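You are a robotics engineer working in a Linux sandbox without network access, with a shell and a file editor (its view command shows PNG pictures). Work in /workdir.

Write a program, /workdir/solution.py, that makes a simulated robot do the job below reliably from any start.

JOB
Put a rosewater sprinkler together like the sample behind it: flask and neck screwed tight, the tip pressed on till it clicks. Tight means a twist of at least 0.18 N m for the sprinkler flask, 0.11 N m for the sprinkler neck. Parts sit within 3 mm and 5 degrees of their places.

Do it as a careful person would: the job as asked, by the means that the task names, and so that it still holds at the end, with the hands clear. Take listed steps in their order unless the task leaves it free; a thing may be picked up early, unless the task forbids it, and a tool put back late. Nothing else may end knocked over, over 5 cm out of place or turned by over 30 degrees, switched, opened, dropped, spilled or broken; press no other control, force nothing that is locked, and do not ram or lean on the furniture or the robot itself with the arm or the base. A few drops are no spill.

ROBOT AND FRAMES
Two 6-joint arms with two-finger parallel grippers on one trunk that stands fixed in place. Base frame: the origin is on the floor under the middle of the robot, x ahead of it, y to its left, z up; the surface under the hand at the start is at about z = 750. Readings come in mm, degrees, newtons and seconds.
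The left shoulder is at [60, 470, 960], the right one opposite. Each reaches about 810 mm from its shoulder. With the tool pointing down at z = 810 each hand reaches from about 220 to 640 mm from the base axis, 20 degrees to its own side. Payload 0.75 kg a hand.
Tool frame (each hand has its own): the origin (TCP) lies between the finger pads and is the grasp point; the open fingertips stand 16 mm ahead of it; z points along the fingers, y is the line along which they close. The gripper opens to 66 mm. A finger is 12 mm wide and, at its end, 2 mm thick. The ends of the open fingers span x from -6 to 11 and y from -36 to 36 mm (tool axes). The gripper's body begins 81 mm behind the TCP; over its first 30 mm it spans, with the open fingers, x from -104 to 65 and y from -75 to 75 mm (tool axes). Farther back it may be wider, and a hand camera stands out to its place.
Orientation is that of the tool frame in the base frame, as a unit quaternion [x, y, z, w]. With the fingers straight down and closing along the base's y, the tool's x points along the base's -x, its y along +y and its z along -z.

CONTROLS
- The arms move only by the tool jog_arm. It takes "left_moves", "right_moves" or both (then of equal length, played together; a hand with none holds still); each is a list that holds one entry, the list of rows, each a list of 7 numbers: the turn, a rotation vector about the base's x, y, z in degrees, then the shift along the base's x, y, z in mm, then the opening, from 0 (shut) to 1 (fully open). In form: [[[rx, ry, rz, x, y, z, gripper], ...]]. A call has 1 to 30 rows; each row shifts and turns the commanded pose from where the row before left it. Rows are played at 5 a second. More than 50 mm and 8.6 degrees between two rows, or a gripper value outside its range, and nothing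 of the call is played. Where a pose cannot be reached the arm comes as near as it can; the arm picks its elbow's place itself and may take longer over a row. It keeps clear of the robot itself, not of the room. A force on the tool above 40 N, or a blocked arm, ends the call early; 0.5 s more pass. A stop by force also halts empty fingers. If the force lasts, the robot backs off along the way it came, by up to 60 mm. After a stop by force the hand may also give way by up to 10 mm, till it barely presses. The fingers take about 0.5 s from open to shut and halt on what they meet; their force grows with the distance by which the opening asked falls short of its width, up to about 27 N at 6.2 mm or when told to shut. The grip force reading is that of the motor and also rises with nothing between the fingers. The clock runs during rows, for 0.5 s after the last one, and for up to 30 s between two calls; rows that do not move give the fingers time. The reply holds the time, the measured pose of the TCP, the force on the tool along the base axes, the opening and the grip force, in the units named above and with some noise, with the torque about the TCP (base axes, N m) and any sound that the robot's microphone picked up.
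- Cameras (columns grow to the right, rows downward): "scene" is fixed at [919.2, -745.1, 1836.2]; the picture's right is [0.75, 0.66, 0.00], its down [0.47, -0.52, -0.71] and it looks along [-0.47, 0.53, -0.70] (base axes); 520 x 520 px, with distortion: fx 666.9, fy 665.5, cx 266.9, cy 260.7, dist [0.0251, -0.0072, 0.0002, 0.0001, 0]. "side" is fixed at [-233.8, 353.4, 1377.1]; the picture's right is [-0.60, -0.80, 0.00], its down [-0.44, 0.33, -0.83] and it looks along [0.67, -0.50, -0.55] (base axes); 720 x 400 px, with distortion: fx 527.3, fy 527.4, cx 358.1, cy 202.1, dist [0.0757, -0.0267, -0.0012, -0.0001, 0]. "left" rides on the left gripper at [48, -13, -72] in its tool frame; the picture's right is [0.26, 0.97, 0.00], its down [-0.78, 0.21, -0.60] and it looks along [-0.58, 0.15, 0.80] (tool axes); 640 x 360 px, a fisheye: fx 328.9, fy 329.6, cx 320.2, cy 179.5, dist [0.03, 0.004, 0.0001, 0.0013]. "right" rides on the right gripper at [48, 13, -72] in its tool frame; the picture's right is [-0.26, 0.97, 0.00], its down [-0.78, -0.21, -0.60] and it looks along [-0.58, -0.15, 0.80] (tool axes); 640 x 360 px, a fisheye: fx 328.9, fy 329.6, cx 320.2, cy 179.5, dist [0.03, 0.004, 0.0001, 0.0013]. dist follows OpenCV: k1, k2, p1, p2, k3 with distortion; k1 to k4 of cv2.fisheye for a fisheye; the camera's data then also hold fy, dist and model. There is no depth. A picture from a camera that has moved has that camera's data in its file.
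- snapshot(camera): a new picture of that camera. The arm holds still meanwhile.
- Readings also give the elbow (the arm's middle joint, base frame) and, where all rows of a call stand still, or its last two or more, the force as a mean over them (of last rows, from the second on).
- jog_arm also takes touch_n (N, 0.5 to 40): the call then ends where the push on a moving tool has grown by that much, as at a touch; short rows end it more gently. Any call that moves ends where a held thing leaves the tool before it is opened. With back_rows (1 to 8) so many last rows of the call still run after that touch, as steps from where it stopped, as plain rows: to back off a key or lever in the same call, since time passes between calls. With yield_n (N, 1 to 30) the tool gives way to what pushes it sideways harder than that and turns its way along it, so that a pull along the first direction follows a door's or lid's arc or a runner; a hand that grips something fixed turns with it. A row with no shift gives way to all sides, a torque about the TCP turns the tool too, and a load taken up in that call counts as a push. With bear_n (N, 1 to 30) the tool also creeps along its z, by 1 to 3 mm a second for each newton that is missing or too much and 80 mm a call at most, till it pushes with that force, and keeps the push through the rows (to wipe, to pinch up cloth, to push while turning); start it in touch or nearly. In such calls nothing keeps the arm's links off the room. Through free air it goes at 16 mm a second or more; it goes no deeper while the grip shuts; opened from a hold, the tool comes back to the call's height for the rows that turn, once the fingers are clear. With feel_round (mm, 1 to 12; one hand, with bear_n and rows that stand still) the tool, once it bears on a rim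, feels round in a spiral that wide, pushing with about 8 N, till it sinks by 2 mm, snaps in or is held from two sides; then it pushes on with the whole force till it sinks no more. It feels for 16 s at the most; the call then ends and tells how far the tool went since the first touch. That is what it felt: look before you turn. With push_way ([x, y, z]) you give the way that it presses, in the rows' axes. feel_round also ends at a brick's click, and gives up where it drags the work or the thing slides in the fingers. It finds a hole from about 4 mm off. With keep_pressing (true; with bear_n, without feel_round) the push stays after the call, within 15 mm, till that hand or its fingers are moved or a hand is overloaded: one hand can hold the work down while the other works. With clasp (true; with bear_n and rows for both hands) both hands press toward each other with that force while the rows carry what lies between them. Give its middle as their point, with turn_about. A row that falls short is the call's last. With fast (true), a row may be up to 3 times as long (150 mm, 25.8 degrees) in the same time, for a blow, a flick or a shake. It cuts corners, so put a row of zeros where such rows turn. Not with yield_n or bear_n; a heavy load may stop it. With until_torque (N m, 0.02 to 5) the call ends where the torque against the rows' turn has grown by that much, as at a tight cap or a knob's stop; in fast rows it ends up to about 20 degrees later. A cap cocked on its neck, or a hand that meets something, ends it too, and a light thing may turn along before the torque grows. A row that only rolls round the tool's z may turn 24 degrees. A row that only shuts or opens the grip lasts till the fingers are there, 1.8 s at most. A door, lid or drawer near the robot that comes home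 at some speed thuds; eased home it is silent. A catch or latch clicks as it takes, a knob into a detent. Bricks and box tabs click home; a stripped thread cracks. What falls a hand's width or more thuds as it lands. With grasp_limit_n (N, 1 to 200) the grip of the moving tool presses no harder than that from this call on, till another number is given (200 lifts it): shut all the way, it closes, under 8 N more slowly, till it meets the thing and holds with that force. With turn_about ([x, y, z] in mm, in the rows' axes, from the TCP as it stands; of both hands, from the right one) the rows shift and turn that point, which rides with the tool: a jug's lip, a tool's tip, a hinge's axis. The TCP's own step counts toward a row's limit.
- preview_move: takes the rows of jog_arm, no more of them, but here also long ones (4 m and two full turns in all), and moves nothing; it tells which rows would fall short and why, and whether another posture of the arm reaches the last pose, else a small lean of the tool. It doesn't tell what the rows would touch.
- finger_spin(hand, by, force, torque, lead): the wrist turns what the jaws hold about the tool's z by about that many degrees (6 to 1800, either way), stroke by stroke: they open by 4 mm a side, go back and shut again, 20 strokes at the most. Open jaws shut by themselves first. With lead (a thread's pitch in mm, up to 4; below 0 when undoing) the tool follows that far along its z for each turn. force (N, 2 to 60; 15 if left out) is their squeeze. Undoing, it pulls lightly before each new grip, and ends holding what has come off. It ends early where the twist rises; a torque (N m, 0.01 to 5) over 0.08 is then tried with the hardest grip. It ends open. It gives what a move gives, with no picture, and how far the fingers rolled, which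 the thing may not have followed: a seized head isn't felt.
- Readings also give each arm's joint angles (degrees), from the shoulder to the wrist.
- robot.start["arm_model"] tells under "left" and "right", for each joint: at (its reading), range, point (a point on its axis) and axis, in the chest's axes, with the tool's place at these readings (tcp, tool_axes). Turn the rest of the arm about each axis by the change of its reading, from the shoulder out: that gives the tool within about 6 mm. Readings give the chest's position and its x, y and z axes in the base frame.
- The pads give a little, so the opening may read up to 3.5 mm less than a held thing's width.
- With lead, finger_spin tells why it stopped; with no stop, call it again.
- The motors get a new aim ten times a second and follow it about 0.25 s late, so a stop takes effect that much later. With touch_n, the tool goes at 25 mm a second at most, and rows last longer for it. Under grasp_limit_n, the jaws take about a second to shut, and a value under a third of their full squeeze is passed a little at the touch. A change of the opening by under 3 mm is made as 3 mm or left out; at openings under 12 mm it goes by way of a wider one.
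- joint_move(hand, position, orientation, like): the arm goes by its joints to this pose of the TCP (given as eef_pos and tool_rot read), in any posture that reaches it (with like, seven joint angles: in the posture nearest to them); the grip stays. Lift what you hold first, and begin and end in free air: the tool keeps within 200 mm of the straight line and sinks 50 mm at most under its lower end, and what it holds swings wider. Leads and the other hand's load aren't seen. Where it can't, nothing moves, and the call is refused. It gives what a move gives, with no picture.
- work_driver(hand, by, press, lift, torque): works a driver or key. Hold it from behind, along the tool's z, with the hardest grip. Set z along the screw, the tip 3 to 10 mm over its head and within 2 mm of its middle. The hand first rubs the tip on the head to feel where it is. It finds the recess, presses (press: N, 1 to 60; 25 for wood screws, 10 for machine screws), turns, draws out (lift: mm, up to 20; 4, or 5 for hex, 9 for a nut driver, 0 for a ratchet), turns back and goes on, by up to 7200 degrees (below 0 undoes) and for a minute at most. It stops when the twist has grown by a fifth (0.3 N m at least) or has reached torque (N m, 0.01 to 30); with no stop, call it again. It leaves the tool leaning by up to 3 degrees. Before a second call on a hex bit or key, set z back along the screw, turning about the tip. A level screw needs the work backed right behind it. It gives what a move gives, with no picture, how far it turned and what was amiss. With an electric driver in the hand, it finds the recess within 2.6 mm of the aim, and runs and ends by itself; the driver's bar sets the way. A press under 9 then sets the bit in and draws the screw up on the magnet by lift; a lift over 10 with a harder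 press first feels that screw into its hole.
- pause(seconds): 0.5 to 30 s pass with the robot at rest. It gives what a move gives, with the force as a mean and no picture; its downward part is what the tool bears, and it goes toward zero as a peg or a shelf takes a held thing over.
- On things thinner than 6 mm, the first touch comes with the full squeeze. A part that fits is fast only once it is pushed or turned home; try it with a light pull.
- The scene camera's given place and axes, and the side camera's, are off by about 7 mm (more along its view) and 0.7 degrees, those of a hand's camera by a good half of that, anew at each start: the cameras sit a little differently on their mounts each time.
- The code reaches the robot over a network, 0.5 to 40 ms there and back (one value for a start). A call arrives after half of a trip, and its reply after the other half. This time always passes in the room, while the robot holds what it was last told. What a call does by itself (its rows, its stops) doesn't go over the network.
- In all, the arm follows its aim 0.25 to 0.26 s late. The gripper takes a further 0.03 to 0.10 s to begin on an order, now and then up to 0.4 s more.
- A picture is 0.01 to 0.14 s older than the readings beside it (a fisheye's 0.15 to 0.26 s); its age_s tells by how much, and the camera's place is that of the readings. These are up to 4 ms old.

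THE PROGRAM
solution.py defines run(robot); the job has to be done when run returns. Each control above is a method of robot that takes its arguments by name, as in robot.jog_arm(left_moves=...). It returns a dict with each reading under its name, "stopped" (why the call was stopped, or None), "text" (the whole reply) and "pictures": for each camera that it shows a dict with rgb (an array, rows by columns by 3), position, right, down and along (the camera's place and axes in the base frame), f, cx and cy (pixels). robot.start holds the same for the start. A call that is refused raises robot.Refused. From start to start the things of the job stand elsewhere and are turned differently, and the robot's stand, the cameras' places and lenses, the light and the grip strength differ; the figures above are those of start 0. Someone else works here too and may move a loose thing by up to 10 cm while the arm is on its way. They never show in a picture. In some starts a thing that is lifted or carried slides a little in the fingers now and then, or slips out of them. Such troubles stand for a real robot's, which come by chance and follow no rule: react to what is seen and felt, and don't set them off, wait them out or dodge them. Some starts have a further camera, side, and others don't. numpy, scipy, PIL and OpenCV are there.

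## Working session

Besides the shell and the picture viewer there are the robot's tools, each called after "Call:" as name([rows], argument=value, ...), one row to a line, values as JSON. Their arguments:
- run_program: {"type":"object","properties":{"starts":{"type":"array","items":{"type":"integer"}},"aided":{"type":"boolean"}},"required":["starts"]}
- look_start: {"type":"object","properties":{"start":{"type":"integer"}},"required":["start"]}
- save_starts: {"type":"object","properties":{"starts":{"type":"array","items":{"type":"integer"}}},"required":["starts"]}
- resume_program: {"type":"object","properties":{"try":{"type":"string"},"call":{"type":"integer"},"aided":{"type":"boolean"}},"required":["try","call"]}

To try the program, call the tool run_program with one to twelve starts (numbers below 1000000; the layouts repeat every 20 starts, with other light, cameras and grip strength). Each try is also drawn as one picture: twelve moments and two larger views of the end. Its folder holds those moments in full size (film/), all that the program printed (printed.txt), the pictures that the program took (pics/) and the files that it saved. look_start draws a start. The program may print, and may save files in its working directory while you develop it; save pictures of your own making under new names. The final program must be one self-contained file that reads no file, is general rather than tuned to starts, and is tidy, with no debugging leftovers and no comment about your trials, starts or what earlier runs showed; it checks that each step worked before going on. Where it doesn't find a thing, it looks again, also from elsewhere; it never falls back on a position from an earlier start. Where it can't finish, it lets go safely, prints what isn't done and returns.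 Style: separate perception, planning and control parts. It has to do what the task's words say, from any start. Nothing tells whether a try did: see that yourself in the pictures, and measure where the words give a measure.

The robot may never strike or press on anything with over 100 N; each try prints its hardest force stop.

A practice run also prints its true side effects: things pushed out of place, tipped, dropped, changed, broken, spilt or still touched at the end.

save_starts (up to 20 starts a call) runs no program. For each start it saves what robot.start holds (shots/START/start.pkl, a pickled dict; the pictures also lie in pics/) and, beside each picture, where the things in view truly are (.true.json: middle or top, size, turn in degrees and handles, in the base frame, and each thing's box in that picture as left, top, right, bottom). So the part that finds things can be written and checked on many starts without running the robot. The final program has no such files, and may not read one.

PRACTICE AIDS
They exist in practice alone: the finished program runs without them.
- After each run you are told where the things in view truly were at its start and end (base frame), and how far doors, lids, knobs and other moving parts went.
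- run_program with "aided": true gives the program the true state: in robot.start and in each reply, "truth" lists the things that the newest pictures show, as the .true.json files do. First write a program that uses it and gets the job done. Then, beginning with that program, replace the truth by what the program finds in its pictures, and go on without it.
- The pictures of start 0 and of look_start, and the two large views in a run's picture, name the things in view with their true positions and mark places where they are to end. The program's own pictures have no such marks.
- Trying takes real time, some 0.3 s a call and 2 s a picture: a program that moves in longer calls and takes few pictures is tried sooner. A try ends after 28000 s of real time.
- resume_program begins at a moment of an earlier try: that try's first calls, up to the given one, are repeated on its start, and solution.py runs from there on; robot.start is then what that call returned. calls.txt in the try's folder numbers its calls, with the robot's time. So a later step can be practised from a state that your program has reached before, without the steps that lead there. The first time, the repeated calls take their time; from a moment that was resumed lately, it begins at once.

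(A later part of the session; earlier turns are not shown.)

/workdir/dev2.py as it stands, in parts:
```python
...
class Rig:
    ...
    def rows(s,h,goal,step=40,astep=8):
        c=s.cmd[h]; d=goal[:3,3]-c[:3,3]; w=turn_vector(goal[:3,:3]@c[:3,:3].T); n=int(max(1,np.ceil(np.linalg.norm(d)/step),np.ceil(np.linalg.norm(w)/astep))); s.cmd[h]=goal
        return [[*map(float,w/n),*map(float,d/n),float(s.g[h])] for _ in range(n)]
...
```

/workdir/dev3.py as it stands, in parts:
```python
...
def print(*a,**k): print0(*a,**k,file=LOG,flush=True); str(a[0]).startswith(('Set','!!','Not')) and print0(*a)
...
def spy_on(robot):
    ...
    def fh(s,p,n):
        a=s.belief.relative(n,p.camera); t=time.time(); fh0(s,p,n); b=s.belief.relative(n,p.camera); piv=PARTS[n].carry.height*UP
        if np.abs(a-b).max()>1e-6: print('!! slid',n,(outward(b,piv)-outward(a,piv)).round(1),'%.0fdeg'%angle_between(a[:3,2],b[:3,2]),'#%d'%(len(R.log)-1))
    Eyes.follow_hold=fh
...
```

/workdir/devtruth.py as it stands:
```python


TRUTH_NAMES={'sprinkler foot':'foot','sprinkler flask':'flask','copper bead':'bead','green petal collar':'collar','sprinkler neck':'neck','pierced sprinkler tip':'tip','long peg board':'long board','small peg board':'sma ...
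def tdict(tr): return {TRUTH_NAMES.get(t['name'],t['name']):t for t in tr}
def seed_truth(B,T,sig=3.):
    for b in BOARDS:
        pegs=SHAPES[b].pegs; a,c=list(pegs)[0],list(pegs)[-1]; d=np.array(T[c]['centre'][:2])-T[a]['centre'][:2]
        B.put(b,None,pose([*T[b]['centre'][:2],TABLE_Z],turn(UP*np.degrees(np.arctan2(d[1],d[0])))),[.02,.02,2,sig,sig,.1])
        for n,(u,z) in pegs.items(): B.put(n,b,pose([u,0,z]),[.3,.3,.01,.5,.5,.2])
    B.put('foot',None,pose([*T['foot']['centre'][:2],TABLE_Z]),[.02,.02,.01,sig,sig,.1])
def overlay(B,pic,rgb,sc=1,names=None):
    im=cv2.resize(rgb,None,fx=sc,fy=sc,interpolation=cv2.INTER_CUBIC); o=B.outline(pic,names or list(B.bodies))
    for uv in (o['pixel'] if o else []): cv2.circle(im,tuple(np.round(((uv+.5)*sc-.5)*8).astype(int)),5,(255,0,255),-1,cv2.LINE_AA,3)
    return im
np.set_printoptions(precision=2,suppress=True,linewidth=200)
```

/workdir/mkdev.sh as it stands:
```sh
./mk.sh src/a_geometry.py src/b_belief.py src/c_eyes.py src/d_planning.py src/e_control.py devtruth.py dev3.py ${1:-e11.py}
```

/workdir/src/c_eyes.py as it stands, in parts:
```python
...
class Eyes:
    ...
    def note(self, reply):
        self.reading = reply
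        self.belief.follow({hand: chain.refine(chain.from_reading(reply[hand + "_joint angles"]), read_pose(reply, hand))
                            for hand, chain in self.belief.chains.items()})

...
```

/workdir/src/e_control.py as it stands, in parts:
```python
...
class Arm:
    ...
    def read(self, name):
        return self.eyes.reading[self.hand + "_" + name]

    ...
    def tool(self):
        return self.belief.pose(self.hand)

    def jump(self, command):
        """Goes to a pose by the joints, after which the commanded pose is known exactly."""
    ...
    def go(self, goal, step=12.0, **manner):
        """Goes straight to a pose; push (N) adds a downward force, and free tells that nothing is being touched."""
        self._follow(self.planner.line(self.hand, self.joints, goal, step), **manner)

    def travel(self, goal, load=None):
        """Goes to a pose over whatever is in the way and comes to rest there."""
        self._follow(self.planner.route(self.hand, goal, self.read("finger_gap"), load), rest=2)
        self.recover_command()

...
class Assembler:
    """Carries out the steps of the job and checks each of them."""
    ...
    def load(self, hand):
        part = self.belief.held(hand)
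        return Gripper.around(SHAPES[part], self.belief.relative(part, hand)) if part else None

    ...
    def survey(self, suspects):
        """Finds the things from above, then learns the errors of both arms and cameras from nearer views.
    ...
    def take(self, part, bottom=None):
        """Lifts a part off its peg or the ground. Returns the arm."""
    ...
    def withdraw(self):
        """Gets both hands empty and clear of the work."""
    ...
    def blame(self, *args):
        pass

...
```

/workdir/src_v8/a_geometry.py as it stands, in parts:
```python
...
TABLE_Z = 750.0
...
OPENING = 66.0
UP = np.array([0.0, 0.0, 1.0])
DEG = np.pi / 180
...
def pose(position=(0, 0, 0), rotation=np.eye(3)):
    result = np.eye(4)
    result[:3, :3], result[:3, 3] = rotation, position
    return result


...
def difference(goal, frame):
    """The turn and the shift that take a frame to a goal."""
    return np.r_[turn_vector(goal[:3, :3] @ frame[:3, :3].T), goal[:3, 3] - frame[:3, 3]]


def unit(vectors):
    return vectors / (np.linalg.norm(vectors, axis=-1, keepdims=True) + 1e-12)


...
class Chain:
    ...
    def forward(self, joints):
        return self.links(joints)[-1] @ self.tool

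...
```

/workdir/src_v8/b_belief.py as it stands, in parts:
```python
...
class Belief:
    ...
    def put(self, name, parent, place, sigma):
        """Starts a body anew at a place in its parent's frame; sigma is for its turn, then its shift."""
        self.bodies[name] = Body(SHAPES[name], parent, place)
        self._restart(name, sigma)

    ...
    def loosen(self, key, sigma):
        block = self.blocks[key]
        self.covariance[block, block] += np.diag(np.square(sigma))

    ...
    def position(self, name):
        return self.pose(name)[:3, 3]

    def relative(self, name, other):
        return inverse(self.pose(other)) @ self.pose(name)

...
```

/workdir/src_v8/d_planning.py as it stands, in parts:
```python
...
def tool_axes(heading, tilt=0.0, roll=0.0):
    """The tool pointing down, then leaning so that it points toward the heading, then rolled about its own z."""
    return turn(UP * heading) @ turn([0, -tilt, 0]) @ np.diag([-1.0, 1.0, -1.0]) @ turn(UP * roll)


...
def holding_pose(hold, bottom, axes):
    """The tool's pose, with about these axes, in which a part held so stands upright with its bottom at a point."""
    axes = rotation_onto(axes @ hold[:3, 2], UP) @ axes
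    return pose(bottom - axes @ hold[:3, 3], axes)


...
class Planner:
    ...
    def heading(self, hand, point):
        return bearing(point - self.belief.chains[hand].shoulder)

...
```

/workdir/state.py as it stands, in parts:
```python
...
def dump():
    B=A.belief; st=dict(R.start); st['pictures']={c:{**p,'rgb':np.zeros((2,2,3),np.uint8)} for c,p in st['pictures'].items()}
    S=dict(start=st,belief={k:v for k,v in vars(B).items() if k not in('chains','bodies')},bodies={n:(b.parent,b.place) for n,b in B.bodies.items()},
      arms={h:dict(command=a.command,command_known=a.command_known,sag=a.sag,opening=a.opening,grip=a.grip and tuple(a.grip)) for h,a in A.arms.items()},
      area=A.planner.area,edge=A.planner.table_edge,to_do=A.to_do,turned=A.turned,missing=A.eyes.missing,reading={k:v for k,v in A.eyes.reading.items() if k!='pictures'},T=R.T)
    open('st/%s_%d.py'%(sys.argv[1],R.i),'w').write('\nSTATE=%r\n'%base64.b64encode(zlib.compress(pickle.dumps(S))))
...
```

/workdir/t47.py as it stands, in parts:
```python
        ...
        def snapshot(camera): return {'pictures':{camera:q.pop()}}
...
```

```bash
cd /workdir && export OMP_NUM_THREADS=1 && cat > e29.py <<'EOF'
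def run(robot):
    """lets go of the flask for a moment on its way from the peg to the foot, to compare ways of carrying"""
    R=spy_on(robot); A=R.A=Assembler(R); t=time.time(); rng=np.random.default_rng(int(abs(robot.start['left_eef_pos'][0])*10)); B=A.belief; P=A.planner
    for arm in A.arms.values(): arm.jump(arm.home)
    try:
        A.survey([]); peg=B.position('flask')*[1,1,0]+TABLE_Z*UP; site=B.position('foot'); d=unit(site-peg); L=np.linalg.norm(site-peg)
        for n,(h,v,climb) in enumerate(COND):
            arm=A.take('flask'); load=A.load(arm.hand); hold=B.relative('flask',arm.hand)
            ax=tool_axes(P.heading(arm.hand,peg),np.arctan2(-hold[0,2],-hold[2,2])/DEG) if n else arm.tool[:3,:3]
            if n: arm.travel(holding_pose(hold,peg+50*UP,ax),load)
            arm.go(holding_pose(hold,peg+h*UP,ax),step=4,rest=1)
            u=rng.uniform(25,L-80); goal=holding_pose(hold,peg+u*d+(h+climb*u/L)*UP,ax)
            row_list=[]; play0=arm._play
            def play(commands,rest=0,**o):
                batch=[arm.command,*commands]; rows=[[*difference(b,a).tolist(),0.] for a,b in zip(batch,batch[1:])]
                rows[-1][6]=min(1.,(arm.read('finger_gap')+7)/OPENING); rows+=[[0,0,0,0,0,0,0.]]*2
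                for part in ([rows[:-28],rows[-28:]] if len(rows)>30 else [rows]):
                    r=R.jog_arm(**{arm.hand+'_moves':[part]}); A.eyes.note(r)
                arm.command=batch[-1]
                if r['stopped']: arm.command,arm.command_known=arm.chain.forward(arm.joints+arm.sag),False
            arm._play=play; arm.go(goal,step=v/5,free=False); del arm._play
            arm.grip=None; A.eyes.note(R.pause(seconds=4)); gap=arm.read('finger_gap')
            def truth():
                old=R.T.pop('flask')
                for c in (arm.hand,'scene'):
                    if 'flask' not in R.T: R.snapshot(camera=c)
                return R.T.setdefault('flask',dict(old,centre=[0,0,0],tilt=999))
            f=truth(); x='!! h%d v%d c%d u%d gap %.0f: %s z%d t%d'%(h,v,climb,u,gap,(np.array(f['centre'])-peg-u*d)[:2].round(),f['centre'][2],f['tilt'])
            try: A.withdraw()
            finally: f=truth(); print(x,'-> z%d t%d'%(f['centre'][2],f['tilt']),'collar z%d'%R.T['collar']['centre'][2])
            if f['tilt']>3 or n==len(COND)-1: break
            B.put('flask',None,pose([*f['centre'][:2],f['centre'][2]-46]),A.eyes.ON_GROUND); B.loosen('flask',(0,0,0,3,3,0))
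            if abs(R.T['collar']['centre'][2]-775)>2: break
    except Exception as e: print('Setback',str(e)[:90]); A.blame(e)
    pickle.dump(R.log,open('log.pkl','wb'))
COND=[(46,25,0),(46,25,0),(46,60,0),(46,25,0),(46,60,0),(46,110,51),(46,110,51)]
EOF
sed -i "s/if np.abs(a-b).max()>1e-6: print('!! slid'/if np.abs(a-b).max()>1e-6: print(SLID_TAG+'slid'/; 1a SLID_TAG='!! '" dev3.py && echo "SLID_TAG='  '" >> e29.py && ./mkdev.sh e29.py
```

```text
(no output)
```

Call:
run_program(starts=[0,1,3,4,6,8,11,13], aided=true)

```text
start 0: the program ran to its end; ended at 139 s after 54 calls; force stops 0; side effects: none; picture: runs/069_start0/film.png
truly, at the start (base frame, mm): sprinkler foot middle [413.0, 57.0, 783.0], turned 80.0 degrees; copper bead middle [344.0, -173.0, 777.0], turned 89.0 degrees; green petal collar middle [376.0, 181.0, 775.0], turned 82.0 degrees; sprinkler flask middle [388.0, 270.0, 808.0], turned 82.0 degrees; sprinkler neck middle [343.0, -233.0, 811.0], turned 89.0 degrees; pierced sprinkler tip middle [344.0, -113.0, 776.0], turned 89.0 degrees; long peg board middle [344.0, -173.0, 764.0], turned -91.0 degrees; sample sign middle [511.0, 54.0, 769.0], turned -65.0 degrees; water jug middle [400.0, -400.0, 855.0], turned -70.0 degrees; small peg board middle [382.0, 226.0, 764.0], turned -98.0 degrees; sample sprinkler middle [674.0, 107.0, 879.0], turned 65.0 degrees
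truly, at the end (base frame, mm): sprinkler foot middle [413.0, 57.0, 783.0], turned 80.0 degrees; copper bead middle [344.0, -173.0, 777.0], turned 89.0 degrees; green petal collar middle [409.0, 155.0, 767.0], turned 23.0 degrees; sprinkler flask middle [526.0, 129.0, 776.0], turned 81.0 degrees; sprinkler neck middle [343.0, -233.0, 811.0], turned 89.0 degrees; pierced sprinkler tip middle [344.0, -113.0, 776.0], turned 89.0 degrees; water jug middle [400.0, -400.0, 855.0], turned -70.0 degrees; long peg board middle [344.0, -173.0, 764.0], turned -91.0 degrees; small peg board middle [381.0, 226.0, 764.0], turned -98.0 degrees
!! h46 v25 c0 u118 gap 0: [126. -26.] z776 t108 -> z776 t108 collar z767

start 1: the program ran to its end; ended at 186 s after 81 calls; force stops 0; side effects: none; picture: runs/069_start1/film.png
truly, at the start (base frame, mm): sprinkler foot middle [459.0, 1.0, 783.0], turned 78.0 degrees; copper bead middle [362.0, -175.0, 777.0], turned 117.0 degrees; green petal collar middle [389.0, 184.0, 775.0], turned 70.0 degrees; sprinkler flask middle [420.0, 269.0, 808.0], turned 70.0 degrees; sprinkler neck middle [389.0, -228.0, 811.0], turned 117.0 degrees; pierced sprinkler tip middle [335.0, -121.0, 776.0], turned 117.0 degrees; long peg board middle [362.0, -175.0, 764.0], turned -63.0 degrees; small peg board middle [404.0, 227.0, 764.0], turned -110.0 degrees; water jug middle [400.0, -400.0, 855.0], turned -70.0 degrees; sample sprinkler middle [629.0, 205.0, 879.0], turned 91.0 degrees; sample sign middle [582.0, 54.0, 769.0], turned -120.0 degrees
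truly, at the end (base frame, mm): sprinkler foot middle [459.0, 1.0, 783.0], turned 78.0 degrees; copper bead middle [362.0, -175.0, 777.0], turned 117.0 degrees; green petal collar middle [389.0, 185.0, 775.0], turned 71.0 degrees; sprinkler flask middle [311.0, 14.0, 780.0], turned 139.0 degrees; sprinkler neck middle [389.0, -228.0, 811.0], turned 117.0 degrees; pierced sprinkler tip middle [335.0, -121.0, 776.0], turned 117.0 degrees; small peg board middle [403.0, 227.0, 764.0], turned -109.0 degrees; sample sign middle [582.0, 54.0, 769.0], turned -120.0 degrees; long peg board middle [362.0, -175.0, 764.0], turned -63.0 degrees; water jug middle [400.0, -400.0, 855.0], turned -70.0 degrees; sample sprinkler middle [629.0, 205.0, 879.0], turned 91.0 degrees; white paper wrapper middle [721.0, 222.0, 751.0], its own corners [[725.0, 197.0, 750.0], [744.0, 232.0, 750.0], [717.0, 247.0, 750.0], [699.0, 211.0, 750.0]], 100% lying open; red and green broom middle [765.0, -71.0, 774.0], turned 16.0 degrees
!! h46 v25 c0 u49 gap 25: [7. 7.] z808 t0 -> z796 t0 collar z775
Setback the flask is not where it was

start 3: the program ran to its end; ended at 180 s after 84 calls; force stops 0; side effects: sp bulb is still touched; picture: runs/069_start3/film.png
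truly, at the start (base frame, mm): sprinkler foot middle [429.0, -29.0, 783.0], turned 103.0 degrees; copper bead middle [374.0, -192.0, 777.0], turned 96.0 degrees; green petal collar middle [332.0, 81.0, 775.0], turned 83.0 degrees; sprinkler flask middle [343.0, 171.0, 808.0], turned 83.0 degrees; sprinkler neck middle [380.0, -251.0, 811.0], turned 96.0 degrees; pierced sprinkler tip middle [368.0, -132.0, 776.0], turned 96.0 degrees; water jug middle [400.0, -450.0, 855.0], turned -70.0 degrees; small peg board middle [338.0, 126.0, 764.0], turned -97.0 degrees; long peg board middle [374.0, -192.0, 764.0], turned -84.0 degrees; sample sign middle [556.0, 58.0, 769.0], turned -68.0 degrees; sample sprinkler middle [654.0, 84.0, 879.0], turned 120.0 degrees
truly, at the end (base frame, mm): sprinkler foot middle [429.0, -29.0, 783.0], turned 103.0 degrees; copper bead middle [374.0, -192.0, 777.0], turned 96.0 degrees; green petal collar middle [331.0, 83.0, 775.0], turned 84.0 degrees; sprinkler flask middle [298.0, -33.0, 825.0], turned 104.0 degrees; sprinkler neck middle [380.0, -251.0, 811.0], turned 96.0 degrees; pierced sprinkler tip middle [368.0, -132.0, 776.0], turned 96.0 degrees; small peg board middle [336.0, 127.0, 764.0], turned -96.0 degrees; long peg board middle [374.0, -192.0, 764.0], turned -84.0 degrees; sample sign middle [556.0, 58.0, 769.0], turned -68.0 degrees; sample sprinkler middle [654.0, 84.0, 879.0], turned 120.0 degrees; water jug middle [400.0, -450.0, 855.0], turned -70.0 degrees
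!! h46 v25 c0 u89 gap 28: [ 0. 11.] z808 t5 -> z796 t0 collar z775
Setback the right hand finds no way

start 4: the program ran to its end; ended at 229 s after 97 calls; force stops 0; side effects: none; picture: runs/069_start4/film.png
truly, at the start (base frame, mm): sprinkler foot middle [462.0, -33.0, 783.0], turned 68.0 degrees; copper bead middle [350.0, -215.0, 777.0], turned 111.0 degrees; green petal collar middle [382.0, 145.0, 775.0], turned 57.0 degrees; sprinkler flask middle [432.0, 221.0, 808.0], turned 57.0 degrees; sprinkler neck middle [372.0, -270.0, 811.0], turned 111.0 degrees; pierced sprinkler tip middle [328.0, -159.0, 776.0], turned 111.0 degrees; small peg board middle [407.0, 183.0, 764.0], turned -123.0 degrees; sample sign middle [527.0, 163.0, 769.0], turned -95.0 degrees; long peg board middle [350.0, -215.0, 764.0], turned -69.0 degrees; water jug middle [400.0, -450.0, 855.0], turned -70.0 degrees; sample sprinkler middle [670.0, 55.0, 879.0], turned 70.0 degrees; white paper wrapper middle [721.0, 172.0, 751.0], its own corners [[725.0, 147.0, 750.0], [744.0, 182.0, 750.0], [717.0, 197.0, 750.0], [699.0, 161.0, 750.0]], 100% lying open
truly, at the end (base frame, mm): sprinkler foot middle [462.0, -33.0, 783.0], turned 68.0 degrees; copper bead middle [350.0, -215.0, 777.0], turned 111.0 degrees; green petal collar middle [382.0, 145.0, 775.0], turned 57.0 degrees; sprinkler flask middle [366.0, 65.0, 776.0], turned 90.0 degrees; sprinkler neck middle [372.0, -270.0, 811.0], turned 111.0 degrees; pierced sprinkler tip middle [328.0, -159.0, 776.0], turned 111.0 degrees; water jug middle [400.0, -450.0, 855.0], turned -70.0 degrees; long peg board middle [350.0, -215.0, 764.0], turned -69.0 degrees; small peg board middle [407.0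, 183.0, 764.0], turned -123.0 degrees; sample sign middle [527.0, 163.0, 769.0], turned -95.0 degrees
!! h46 v25 c0 u131 gap 25: [6. 4.] z797 t7 -> z796 t0 collar z775
!! h46 v25 c0 u171 gap 0: [-80.  11.] z776 t108 -> z776 t108 collar z775

start 6: the program ran to its end; ended at 144 s after 55 calls; force stops 0; side effects: none; picture: runs/069_start6/film.png
truly, at the start (base frame, mm): sprinkler foot middle [417.0, 101.0, 783.0], turned 80.0 degrees; copper bead middle [433.0, -69.0, 777.0], turned 94.0 degrees; green petal collar middle [332.0, 236.0, 775.0], turned 54.0 degrees; sprinkler flask middle [385.0, 309.0, 808.0], turned 54.0 degrees; sprinkler neck middle [437.0, -129.0, 811.0], turned 94.0 degrees; pierced sprinkler tip middle [428.0, -10.0, 776.0], turned 94.0 degrees; long peg board middle [433.0, -69.0, 764.0], turned -86.0 degrees; water jug middle [400.0, -300.0, 855.0], turned -70.0 degrees; small peg board middle [358.0, 273.0, 764.0], turned -126.0 degrees; sample sign middle [551.0, 272.0, 769.0], turned -80.0 degrees; sample sprinkler middle [683.0, 199.0, 879.0], turned 119.0 degrees
truly, at the end (base frame, mm): sprinkler foot middle [417.0, 101.0, 783.0], turned 80.0 degrees; copper bead middle [433.0, -69.0, 777.0], turned 94.0 degrees; green petal collar middle [332.0, 236.0, 775.0], turned 54.0 degrees; sprinkler flask middle [472.0, 193.0, 776.0], turned 54.0 degrees; sprinkler neck middle [437.0, -129.0, 811.0], turned 94.0 degrees; pierced sprinkler tip middle [428.0, -10.0, 776.0], turned 94.0 degrees; water jug middle [400.0, -300.0, 855.0], turned -70.0 degrees; small peg board middle [358.0, 272.0, 764.0], turned -126.0 degrees; sample sign middle [551.0, 272.0, 769.0], turned -80.0 degrees; long peg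 board middle [433.0, -69.0, 764.0], turned -86.0 degrees
!! h46 v25 c0 u64 gap 0: [ 74. -51.] z776 t108 -> z776 t108 collar z775

start 8: the program ran to its end; ended at 145 s after 55 calls; force stops 0; side effects: none; picture: runs/069_start8/film.png
truly, at the start (base frame, mm): sprinkler foot middle [569.0, 9.0, 783.0], turned 86.0 degrees; copper bead middle [518.0, -178.0, 777.0], turned 128.0 degrees; green petal collar middle [447.0, 102.0, 775.0], turned 95.0 degrees; sprinkler flask middle [440.0, 192.0, 808.0], turned 95.0 degrees; sprinkler neck middle [555.0, -225.0, 811.0], turned 128.0 degrees; pierced sprinkler tip middle [480.0, -131.0, 776.0], turned 128.0 degrees; small peg board middle [443.0, 147.0, 764.0], turned -85.0 degrees; long peg board middle [518.0, -178.0, 764.0], turned -52.0 degrees; water jug middle [500.0, -450.0, 855.0], turned -70.0 degrees; sample sign middle [676.0, 41.0, 769.0], turned -82.0 degrees; sample sprinkler middle [736.0, 165.0, 879.0], turned 76.0 degrees
truly, at the end (base frame, mm): sprinkler foot middle [569.0, 9.0, 783.0], turned 86.0 degrees; copper bead middle [518.0, -178.0, 777.0], turned 128.0 degrees; green petal collar middle [446.0, 103.0, 775.0], turned 95.0 degrees; sprinkler flask middle [607.0, 107.0, 776.0], turned 86.0 degrees; sprinkler neck middle [555.0, -225.0, 811.0], turned 128.0 degrees; pierced sprinkler tip middle [480.0, -131.0, 776.0], turned 128.0 degrees; water jug middle [500.0, -450.0, 855.0], turned -70.0 degrees; small peg board middle [442.0, 148.0, 764.0], turned -85.0 degrees; long peg board middle [518.0, -178.0, 764.0], turned -52.0 degrees
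!! h46 v25 c0 u117 gap 0: [99.  8.] z776 t108 -> z776 t108 collar z775

start 11: the program ran to its end; ended at 511 s after 275 calls; force stops 0; side effects: sp bulb on the floor; picture: runs/069_start11/film.png
truly, at the start (base frame, mm): sprinkler foot middle [465.0, 100.0, 783.0], turned 82.0 degrees; copper bead middle [422.0, -73.0, 777.0], turned 76.0 degrees; green petal collar middle [411.0, 231.0, 775.0], turned 99.0 degrees; sprinkler flask middle [397.0, 320.0, 808.0], turned 99.0 degrees; sprinkler neck middle [408.0, -131.0, 811.0], turned 76.0 degrees; pierced sprinkler tip middle [436.0, -14.0, 776.0], turned 76.0 degrees; small peg board middle [404.0, 276.0, 764.0], turned -81.0 degrees; sample sign middle [526.0, 301.0, 769.0], turned -53.0 degrees; water jug middle [450.0, -300.0, 855.0], turned -70.0 degrees; long peg board middle [422.0, -73.0, 764.0], turned -104.0 degrees; sample sprinkler middle [735.0, 232.0, 879.0], turned 127.0 degrees; white paper wrapper middle [771.0, 322.0, 751.0], its own corners [[775.0, 297.0, 750.0], [794.0, 332.0, 750.0], [767.0, 347.0, 750.0], [749.0, 311.0, 750.0]], 100% lying open; red and green broom middle [815.0, 29.0, 774.0], turned 16.0 degrees
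truly, at the end (base frame, mm): sprinkler foot middle [465.0, 99.0, 783.0], turned 82.0 degrees; copper bead middle [422.0, -73.0, 777.0], turned 76.0 degrees; green petal collar middle [412.0, 229.0, 775.0], turned 93.0 degrees; sprinkler flask middle [198.0, 12.0, 71.0], turned -28.0 degrees; sprinkler neck middle [408.0, -131.0, 811.0], turned 76.0 degrees; pierced sprinkler tip middle [436.0, -14.0, 776.0], turned 76.0 degrees; water jug middle [450.0, -300.0, 855.0], turned -70.0 degrees; small peg board middle [404.0, 274.0, 764.0], turned -81.0 degrees; sample sign middle [526.0, 301.0, 769.0], turned -53.0 degrees; long peg board middle [422.0, -73.0, 764.0], turned -104.0 degrees
!! h46 v25 c0 u50 gap 25: [-0.  8.] z808 t0 -> z796 t0 collar z775
!! h46 v25 c0 u51 gap 25: [-3.  6.] z808 t0 -> z796 t0 collar z775
!! h46 v60 c0 u47 gap 25: [-3. 10.] z809 t6 -> z796 t0 collar z775
!! h46 v25 c0 u54 gap 25: [-3.  5.] z808 t0 -> z796 t0 collar z775
!! h46 v60 c0 u95 gap 56: [6. 2.] z826 t14 -> z796 t0 collar z775
!! h46 v110 c51 u147 gap 0: [-243. -166.] z71 t107 -> z71 t107 collar z775

start 13: the program ran to its end; ended at 196 s after 82 calls; force stops 0; side effects: none; picture: runs/069_start13/film.png
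truly, at the start (base frame, mm): sprinkler foot middle [365.0, 139.0, 783.0], turned 121.0 degrees; copper bead middle [398.0, -83.0, 777.0], turned 81.0 degrees; green petal collar middle [371.0, 277.0, 775.0], turned 111.0 degrees; sprinkler flask middle [339.0, 361.0, 808.0], turned 111.0 degrees; sprinkler neck middle [388.0, -143.0, 811.0], turned 81.0 degrees; pierced sprinkler tip middle [407.0, -24.0, 776.0], turned 81.0 degrees; long peg board middle [398.0, -83.0, 764.0], turned -99.0 degrees; small peg board middle [355.0, 319.0, 764.0], turned -69.0 degrees; water jug middle [350.0, -300.0, 855.0], turned -70.0 degrees; sample sprinkler middle [592.0, 309.0, 879.0], turned 93.0 degrees; sample sign middle [487.0, 206.0, 769.0], turned -72.0 degrees; white paper wrapper middle [671.0, 322.0, 751.0], its own corners [[675.0, 297.0, 750.0], [694.0, 332.0, 750.0], [667.0, 347.0, 750.0], [649.0, 311.0, 750.0]], 100% lying open; red and green broom middle [715.0, 29.0, 774.0], turned 16.0 degrees
truly, at the end (base frame, mm): sprinkler foot middle [365.0, 139.0, 783.0], turned 121.0 degrees; copper bead middle [398.0, -83.0, 777.0], turned 81.0 degrees; green petal collar middle [351.0, 279.0, 772.0], turned 102.0 degrees; sprinkler flask middle [244.0, 348.0, 776.0], turned -70.0 degrees; sprinkler neck middle [388.0, -143.0, 811.0], turned 81.0 degrees; pierced sprinkler tip middle [407.0, -24.0, 776.0], turned 81.0 degrees; water jug middle [350.0, -300.0, 855.0], turned -70.0 degrees; small peg board middle [355.0, 319.0, 764.0], turned -69.0 degrees; sample sign middle [487.0, 206.0, 769.0], turned -72.0 degrees; sample sprinkler middle [592.0, 309.0, 879.0], turned 93.0 degrees; long peg board middle [398.0, -83.0, 764.0], turned -99.0 degrees
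!! h46 v25 c0 u128 gap 0: [-5. 12.] z809 t6 -> z808 t0 collar z775
!! h46 v25 c0 u78 gap 0: [-99.  61.] z776 t108 -> z776 t108 collar z772
```

```bash
cd /workdir && export OMP_NUM_THREADS=1 && sed -n '/== withdraw/,$p' runs/069_start1/dev.txt | cut -c1-200; grep -h "lag .* at " runs/069_start*/dev.txt | sed 's/.*lag \(-\?[0-9.]*\) at \(-\?[0-9]*\).*/\2:\1/' | tr '\n' ' ' | sed 's/ 40:/\n40:/g'
```

```text
== withdraw #51
== set_down left flask #55
  slid flask [ 7.8 -0.1  3.4] 0deg #57
  look 16 #57 l smal:0.40 coll:0.27 flas:0.32 samp:0.20 foot:0.41  hold [ 6.66  0.2  81.83] [ 0.97 -0.2 ]
     flask #58 rel [-115.43   69.7    38.33] tilt 0.1 z 870.0 roll 2.1 lag -0.1 F [-5.9, 9.3, -3.3] Tz 0.03 gap 24.9 lag -1.7 at 40 T y100 t1 z787 fy78
     flask #59 rel [-114.57   68.75   35.55] tilt 0.1 z 867.2 roll 1.9 lag 0.1 F [-4.2, 5.1, -1.6] Tz -0.03 gap 24.9 lag -0.5 at 36 T y100 t0 z784 fy78
     flask #60 rel [-114.04   68.97   30.66] tilt 0.2 z 862.4 roll 1.9 lag 0.2 F [0.9, -1.4, 0.6] Tz 0.02 gap 24.9 lag -1.3 at 32 T y100 t0 z779 fy78
     flask #61 rel [-113.1    67.48   28.74] tilt 0.5 z 860.5 roll 2.2 lag -0.1 F [-0.7, 2.5, 0.5] Tz -0.07 gap 24.9 lag 0.8 at 28 T y101 t0 z778 fy78
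     flask #62 rel [-113.89   68.83   24.01] tilt 0.2 z 855.7 roll 2.2 lag -0.3 F [1.0, -1.4, 1.2] Tz 0.04 gap 24.9 lag 0.0 at 24 T y101 t0 z773 fy78
     flask #63 rel [-112.85   67.06   20.27] tilt 0.5 z 852.0 roll 2.2 lag -0.3 F [-2.5, 3.9, 0.1] Tz -0.02 gap 24.9 lag 0.3 at 20 T y101 t0 z769 fy78
     flask #64 rel [-114.27   69.16   14.09] tilt 0.1 z 845.8 roll 2.2 lag -0.3 F [1.4, -2.5, 1.2] Tz 0.04 gap 24.9 lag -1.9 at 16 T y101 t0 z763 fy78
     flask #65 rel [-113.44   67.55   11.65] tilt 0.4 z 843.4 roll 2.1 lag -0.2 F [-2.0, 3.1, -0.5] Tz 0.01 gap 24.9 lag -0.3 at 12 T y101 t0 z760 fy78
     flask #66 rel [-112.8    66.92    7.34] tilt 0.5 z 839.1 roll 2.1 lag -0.2 F [-3.1, 3.6, -0.7] Tz 0.03 gap 24.9 lag -0.6 at 8 T y100 t0 z756 fy78
     flask #67 rel [-114.1    69.14    3.34] tilt 0.1 z 835.0 roll 2.1 lag -0.2 F [0.7, -2.2, 0.3] Tz 0.07 gap 24.9 lag -0.7 at 4 T y100 t0 z752 fy78
     flask #68 rel [-113.35   67.65    1.12] tilt 0.3 z 832.9 roll 2.1 lag -0.2 F [-3.9, 5.2, 3.7] Tz -0.04 gap 24.9 lag 1.1 at 0 T y100 t0 z750 fy78
     flask #69 rel [-112.92   66.96    1.18] tilt 0.5 z 832.9 roll 2.1 lag -0.2 F [0.9, -2.1, 12.8] Tz 0.0 gap 24.9 lag 5.2 at -4 T y100 t0 z750 fy78
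     flask #70 rel [-110.99   63.72    1.37] tilt 1.3 z 833.2 roll 2.1 lag -0.2 F [0.2, -1.7, 16.3] Tz -0.06 gap 24.9 lag 9.5 at -8 T y100 t3 z749 fy78
     flask #70 rel [-110.99   63.72    1.37] tilt 1.3 z 833.2 roll 2.1 lag -0.2 F [0.2, -1.7, 16.3] Tz -0.06 gap 24.9 SET DOWN T y100 t3 z749 fy78
!! h46 v25 c0 u49 gap 25: [7. 7.] z808 t0 -> z796 t0 collar z775
== take flask #77
   MOVED #79 flask [345.0, 69.0, 796.0] [311.0, 14.0, 780.0] 41.0 84 hand [ 0. -2. 74.]
  look 17 #81 l smal:0.44 coll:0.32 flas:0.00 samp:0.21 foot:0.38 long:0.42 fing:0.62 
Setback the flask is not where it was
40:-1.7 36:-0.5 32:-1.3 28:0.8 24:0.0 20:0.3 16:-1.9 12:-0.3 8:-0.6 4:-0.7 0:1.1 -4:5.2 -8:9.5
40:0.8 36:0.1 32:0.6 28:0.3 24:0.7 20:0.9 16:-0.9 12:0.5 8:0.7 4:0.3 0:3.5 -4:7.7
40:0.1 36:-0.7 32:-0.3 28:-0.8 24:0.4 20:-0.9 16:-0.3 12:-0.5 8:0.5 4:-0.2 0:4.0 -4:8.1
40:-0.1 36:-0.8 32:-1.1 28:-0.6 24:1.3 20:0.3 16:-0.2 12:0.2 8:-0.8 4:0.4 0:-0.3 -4:0.1 -8:4.0 -12:7.8
40:-0.6 36:-0.1 32:-0.4 28:0.3 24:0.1 20:0.3 16:0.1 12:0.6 8:-0.5 4:1.4 0:4.1 -4:8.2
40:0.2 36:0.1 32:0.6 28:0.7 24:0.5 20:0.3 16:0.5 12:0.5 8:0.3 4:0.4 0:0.8 -4:5.2 -8:9.9
40:-0.9 36:-2.6 32:-2.0 28:-1.2 24:-0.8 20:1.0 16:-1.0 12:-2.5 8:1.5 4:-1.7 0:0.5 -4:4.7 -8:9.1
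40:1.0 36:2.5 32:4.0 28:5.6 24:7.1 
```

```bash
cd /workdir && export OMP_NUM_THREADS=1 && python - <<'EOF'
import pickle,numpy as np
np.set_printoptions(precision=1,suppress=True,linewidth=200)
L=pickle.load(open('runs/069_start1/log.pkl','rb'))
for i in range(70,82):
    n,k,r=L[i]; h=[x for x in k if x.endswith('_moves')]
    f=[t for t in r.get('truth',[]) if 'flask' in t['name']]
    print(i,n,h,len(k[h[0]][0]) if h else '',r.get('clock'),r.get('left_eef_pos'),r.get('right_eef_pos'),r.get('left_finger_gap'),f and (f[0]['centre'],f[0]['tilt']),[l for l in r['text'].split('\n') if 'sound' in l or 'heard' in l])
k=L[79][1]; rows=np.array(list(k.values())[0][0]); print(np.cumsum(rows[:,3:6],0)[::-1][:8]-rows[:,3:6].sum(0))
EOF
grep -B8 -A8 "lag 1.0 at 40" runs/069_start11/dev.txt | cut -c1-190
```

```text
70 jog_arm ['left_moves'] 6 164.3 [349.4, 56.6, 834.4] [255.2, -295.5, 1078.3] 24.9 ([347.0, 67.0, 796.0], 3) []
71 jog_arm ['left_moves'] 2 165.2 [349.5, 56.7, 834.6] [255.2, -295.5, 1078.3] 24.9 ([347.0, 67.0, 796.0], 3) []
72 jog_arm ['left_moves'] 4 166.7 [349.5, 56.6, 834.7] [255.1, -295.5, 1078.3] 51.0 ([345.0, 69.0, 796.0], 0) []
73 jog_arm ['left_moves'] 3 167.8 [349.4, 57.0, 844.3] [255.1, -295.5, 1078.4] 51.0 ([345.0, 69.0, 796.0], 0) []
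74 jog_arm ['left_moves'] 5 169.3 [349.1, 57.4, 869.5] [255.1, -295.6, 1078.4] 51.0 ([345.0, 69.0, 796.0], 0) []
75 jog_arm ['left_moves'] 30 175.9 [248.1, 298.8, 1085.3] [255.1, -295.6, 1078.5] 51.0 ([345.0, 69.0, 796.0], 0) []
76 jog_arm ['left_moves'] 2 176.8 [248.0, 299.0, 1085.2] [255.1, -295.6, 1078.5] 51.0 ([345.0, 69.0, 796.0], 0) []
77 snapshot []  None None None None ([345.0, 69.0, 796.0], 0) []
78 jog_arm ['left_moves'] 4 178.5 [247.4, 299.6, 1084.8] [255.1, -295.6, 1078.5] 66.1 ([345.0, 69.0, 796.0], 0) []
79 jog_arm ['left_moves'] 30 185.1 [345.1, 67.4, 869.8] [255.1, -295.7, 1078.6] 66.1 ([311.0, 14.0, 780.0], 84) []
80 jog_arm ['left_moves'] 2 186.0 [345.3, 67.1, 869.8] [255.1, -295.7, 1078.6] 66.1 ([311.0, 14.0, 780.0], 82) []
81 snapshot []  None None None None ([311.0, 14.0, 780.0], 82) []
[[ 0.   0.   0. ]
 [-0.2  6.4 10.6]
 [-0.6 13.  21.1]
 [-1.3 19.8 31.3]
 [-2.2 26.8 41.3]
 [-3.3 33.9 51.1]
 [-4.6 41.1 60.7]
 [-6.2 48.5 70. ]]
```

```bash
cd /workdir && grep -B6 -A9 "lag 1.0 at 40" runs/069_start*/dev.txt | cut -c1-215
```

```text
runs/069_start4/dev.txt-  look 14 #45 l smal:0.49 flas:0.26 fing:0.49  hold [-1.16  0.05 37.02] [ 0.29 -0.12]
runs/069_start4/dev.txt-  look 15 #48 l smal:0.49 coll:0.19 flas:0.23 fing:0.51  hold [-1.46  0.25 36.98] [ 0.63 -0.32]
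runs/069_start4/dev.txt-== withdraw #52
runs/069_start4/dev.txt-== set_down left flask #56
runs/069_start4/dev.txt-  slid flask [ 0.6  0.2 13.9] 2deg #58
runs/069_start4/dev.txt-  look 16 #58 l smal:0.48 flas:0.30 foot:0.41  hold [ 0.66  0.76 92.25] [-0.91 -0.52]
runs/069_start4/dev.txt:     flask #59 rel [-116.49   62.94   41.  ] tilt 0.2 z 883.2 roll -0.3 lag -0.2 F [6.2, -10.7, -4.2] Tz 0.04 gap 8.8 lag 1.0 at 40 T y47 t0 z789 fy68
runs/069_start4/dev.txt-     flask #60 rel [-115.72   61.57   38.49] tilt 0.5 z 880.7 roll -0.6 lag -0.1 F [-5.1, 7.6, -2.1] Tz -0.01 gap 8.8 lag 2.5 at 36 T y47 t0 z787 fy68
runs/069_start4/dev.txt-     flask #61 rel [-113.95   61.19   36.02] tilt 0.5 z 878.3 roll -0.6 lag 0.1 F [-5.0, 8.1, -2.3] Tz -0.04 gap 8.8 lag 4.0 at 32 T y47 t0 z785 fy68
runs/069_start4/dev.txt-     flask #62 rel [-113.86   58.24   33.61] tilt 1.0 z 875.8 roll -0.6 lag 0.1 F [-1.9, 2.2, -1.4] Tz -0.06 gap 8.8 lag 5.6 at 28 T y47 t1 z782 fy68
runs/069_start4/dev.txt-     flask #63 rel [-112.8    58.08   31.17] tilt 1.1 z 873.4 roll -0.6 lag 0.0 F [-0.1, 1.1, 0.4] Tz 0.01 gap 8.8 lag 7.1 at 24 T y47 t1 z779 fy68
runs/069_start4/dev.txt-     flask #63 rel [-112.8    58.08   31.17] tilt 1.1 z 873.4 roll -0.6 lag 0.0 F [-0.1, 1.1, 0.4] Tz 0.01 gap 8.8 SET DOWN T y47 t1 z779 fy68
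runs/069_start4/dev.txt-   MOVED #65 flask [349.0, 28.0, 826.0] [349.0, 28.0, 796.0] 0.0 0 hand [-5. -7. 48.]
runs/069_start4/dev.txt-!! h46 v25 c0 u131 gap 25: [6. 4.] z797 t7 -> z796 t0 collar z775
runs/069_start4/dev.txt-== take flask #68
runs/069_start4/dev.txt-  look 17 #72 l smal:0.48 flas:0.28 foot:0.36 long:0.47 fing:0.56 
```

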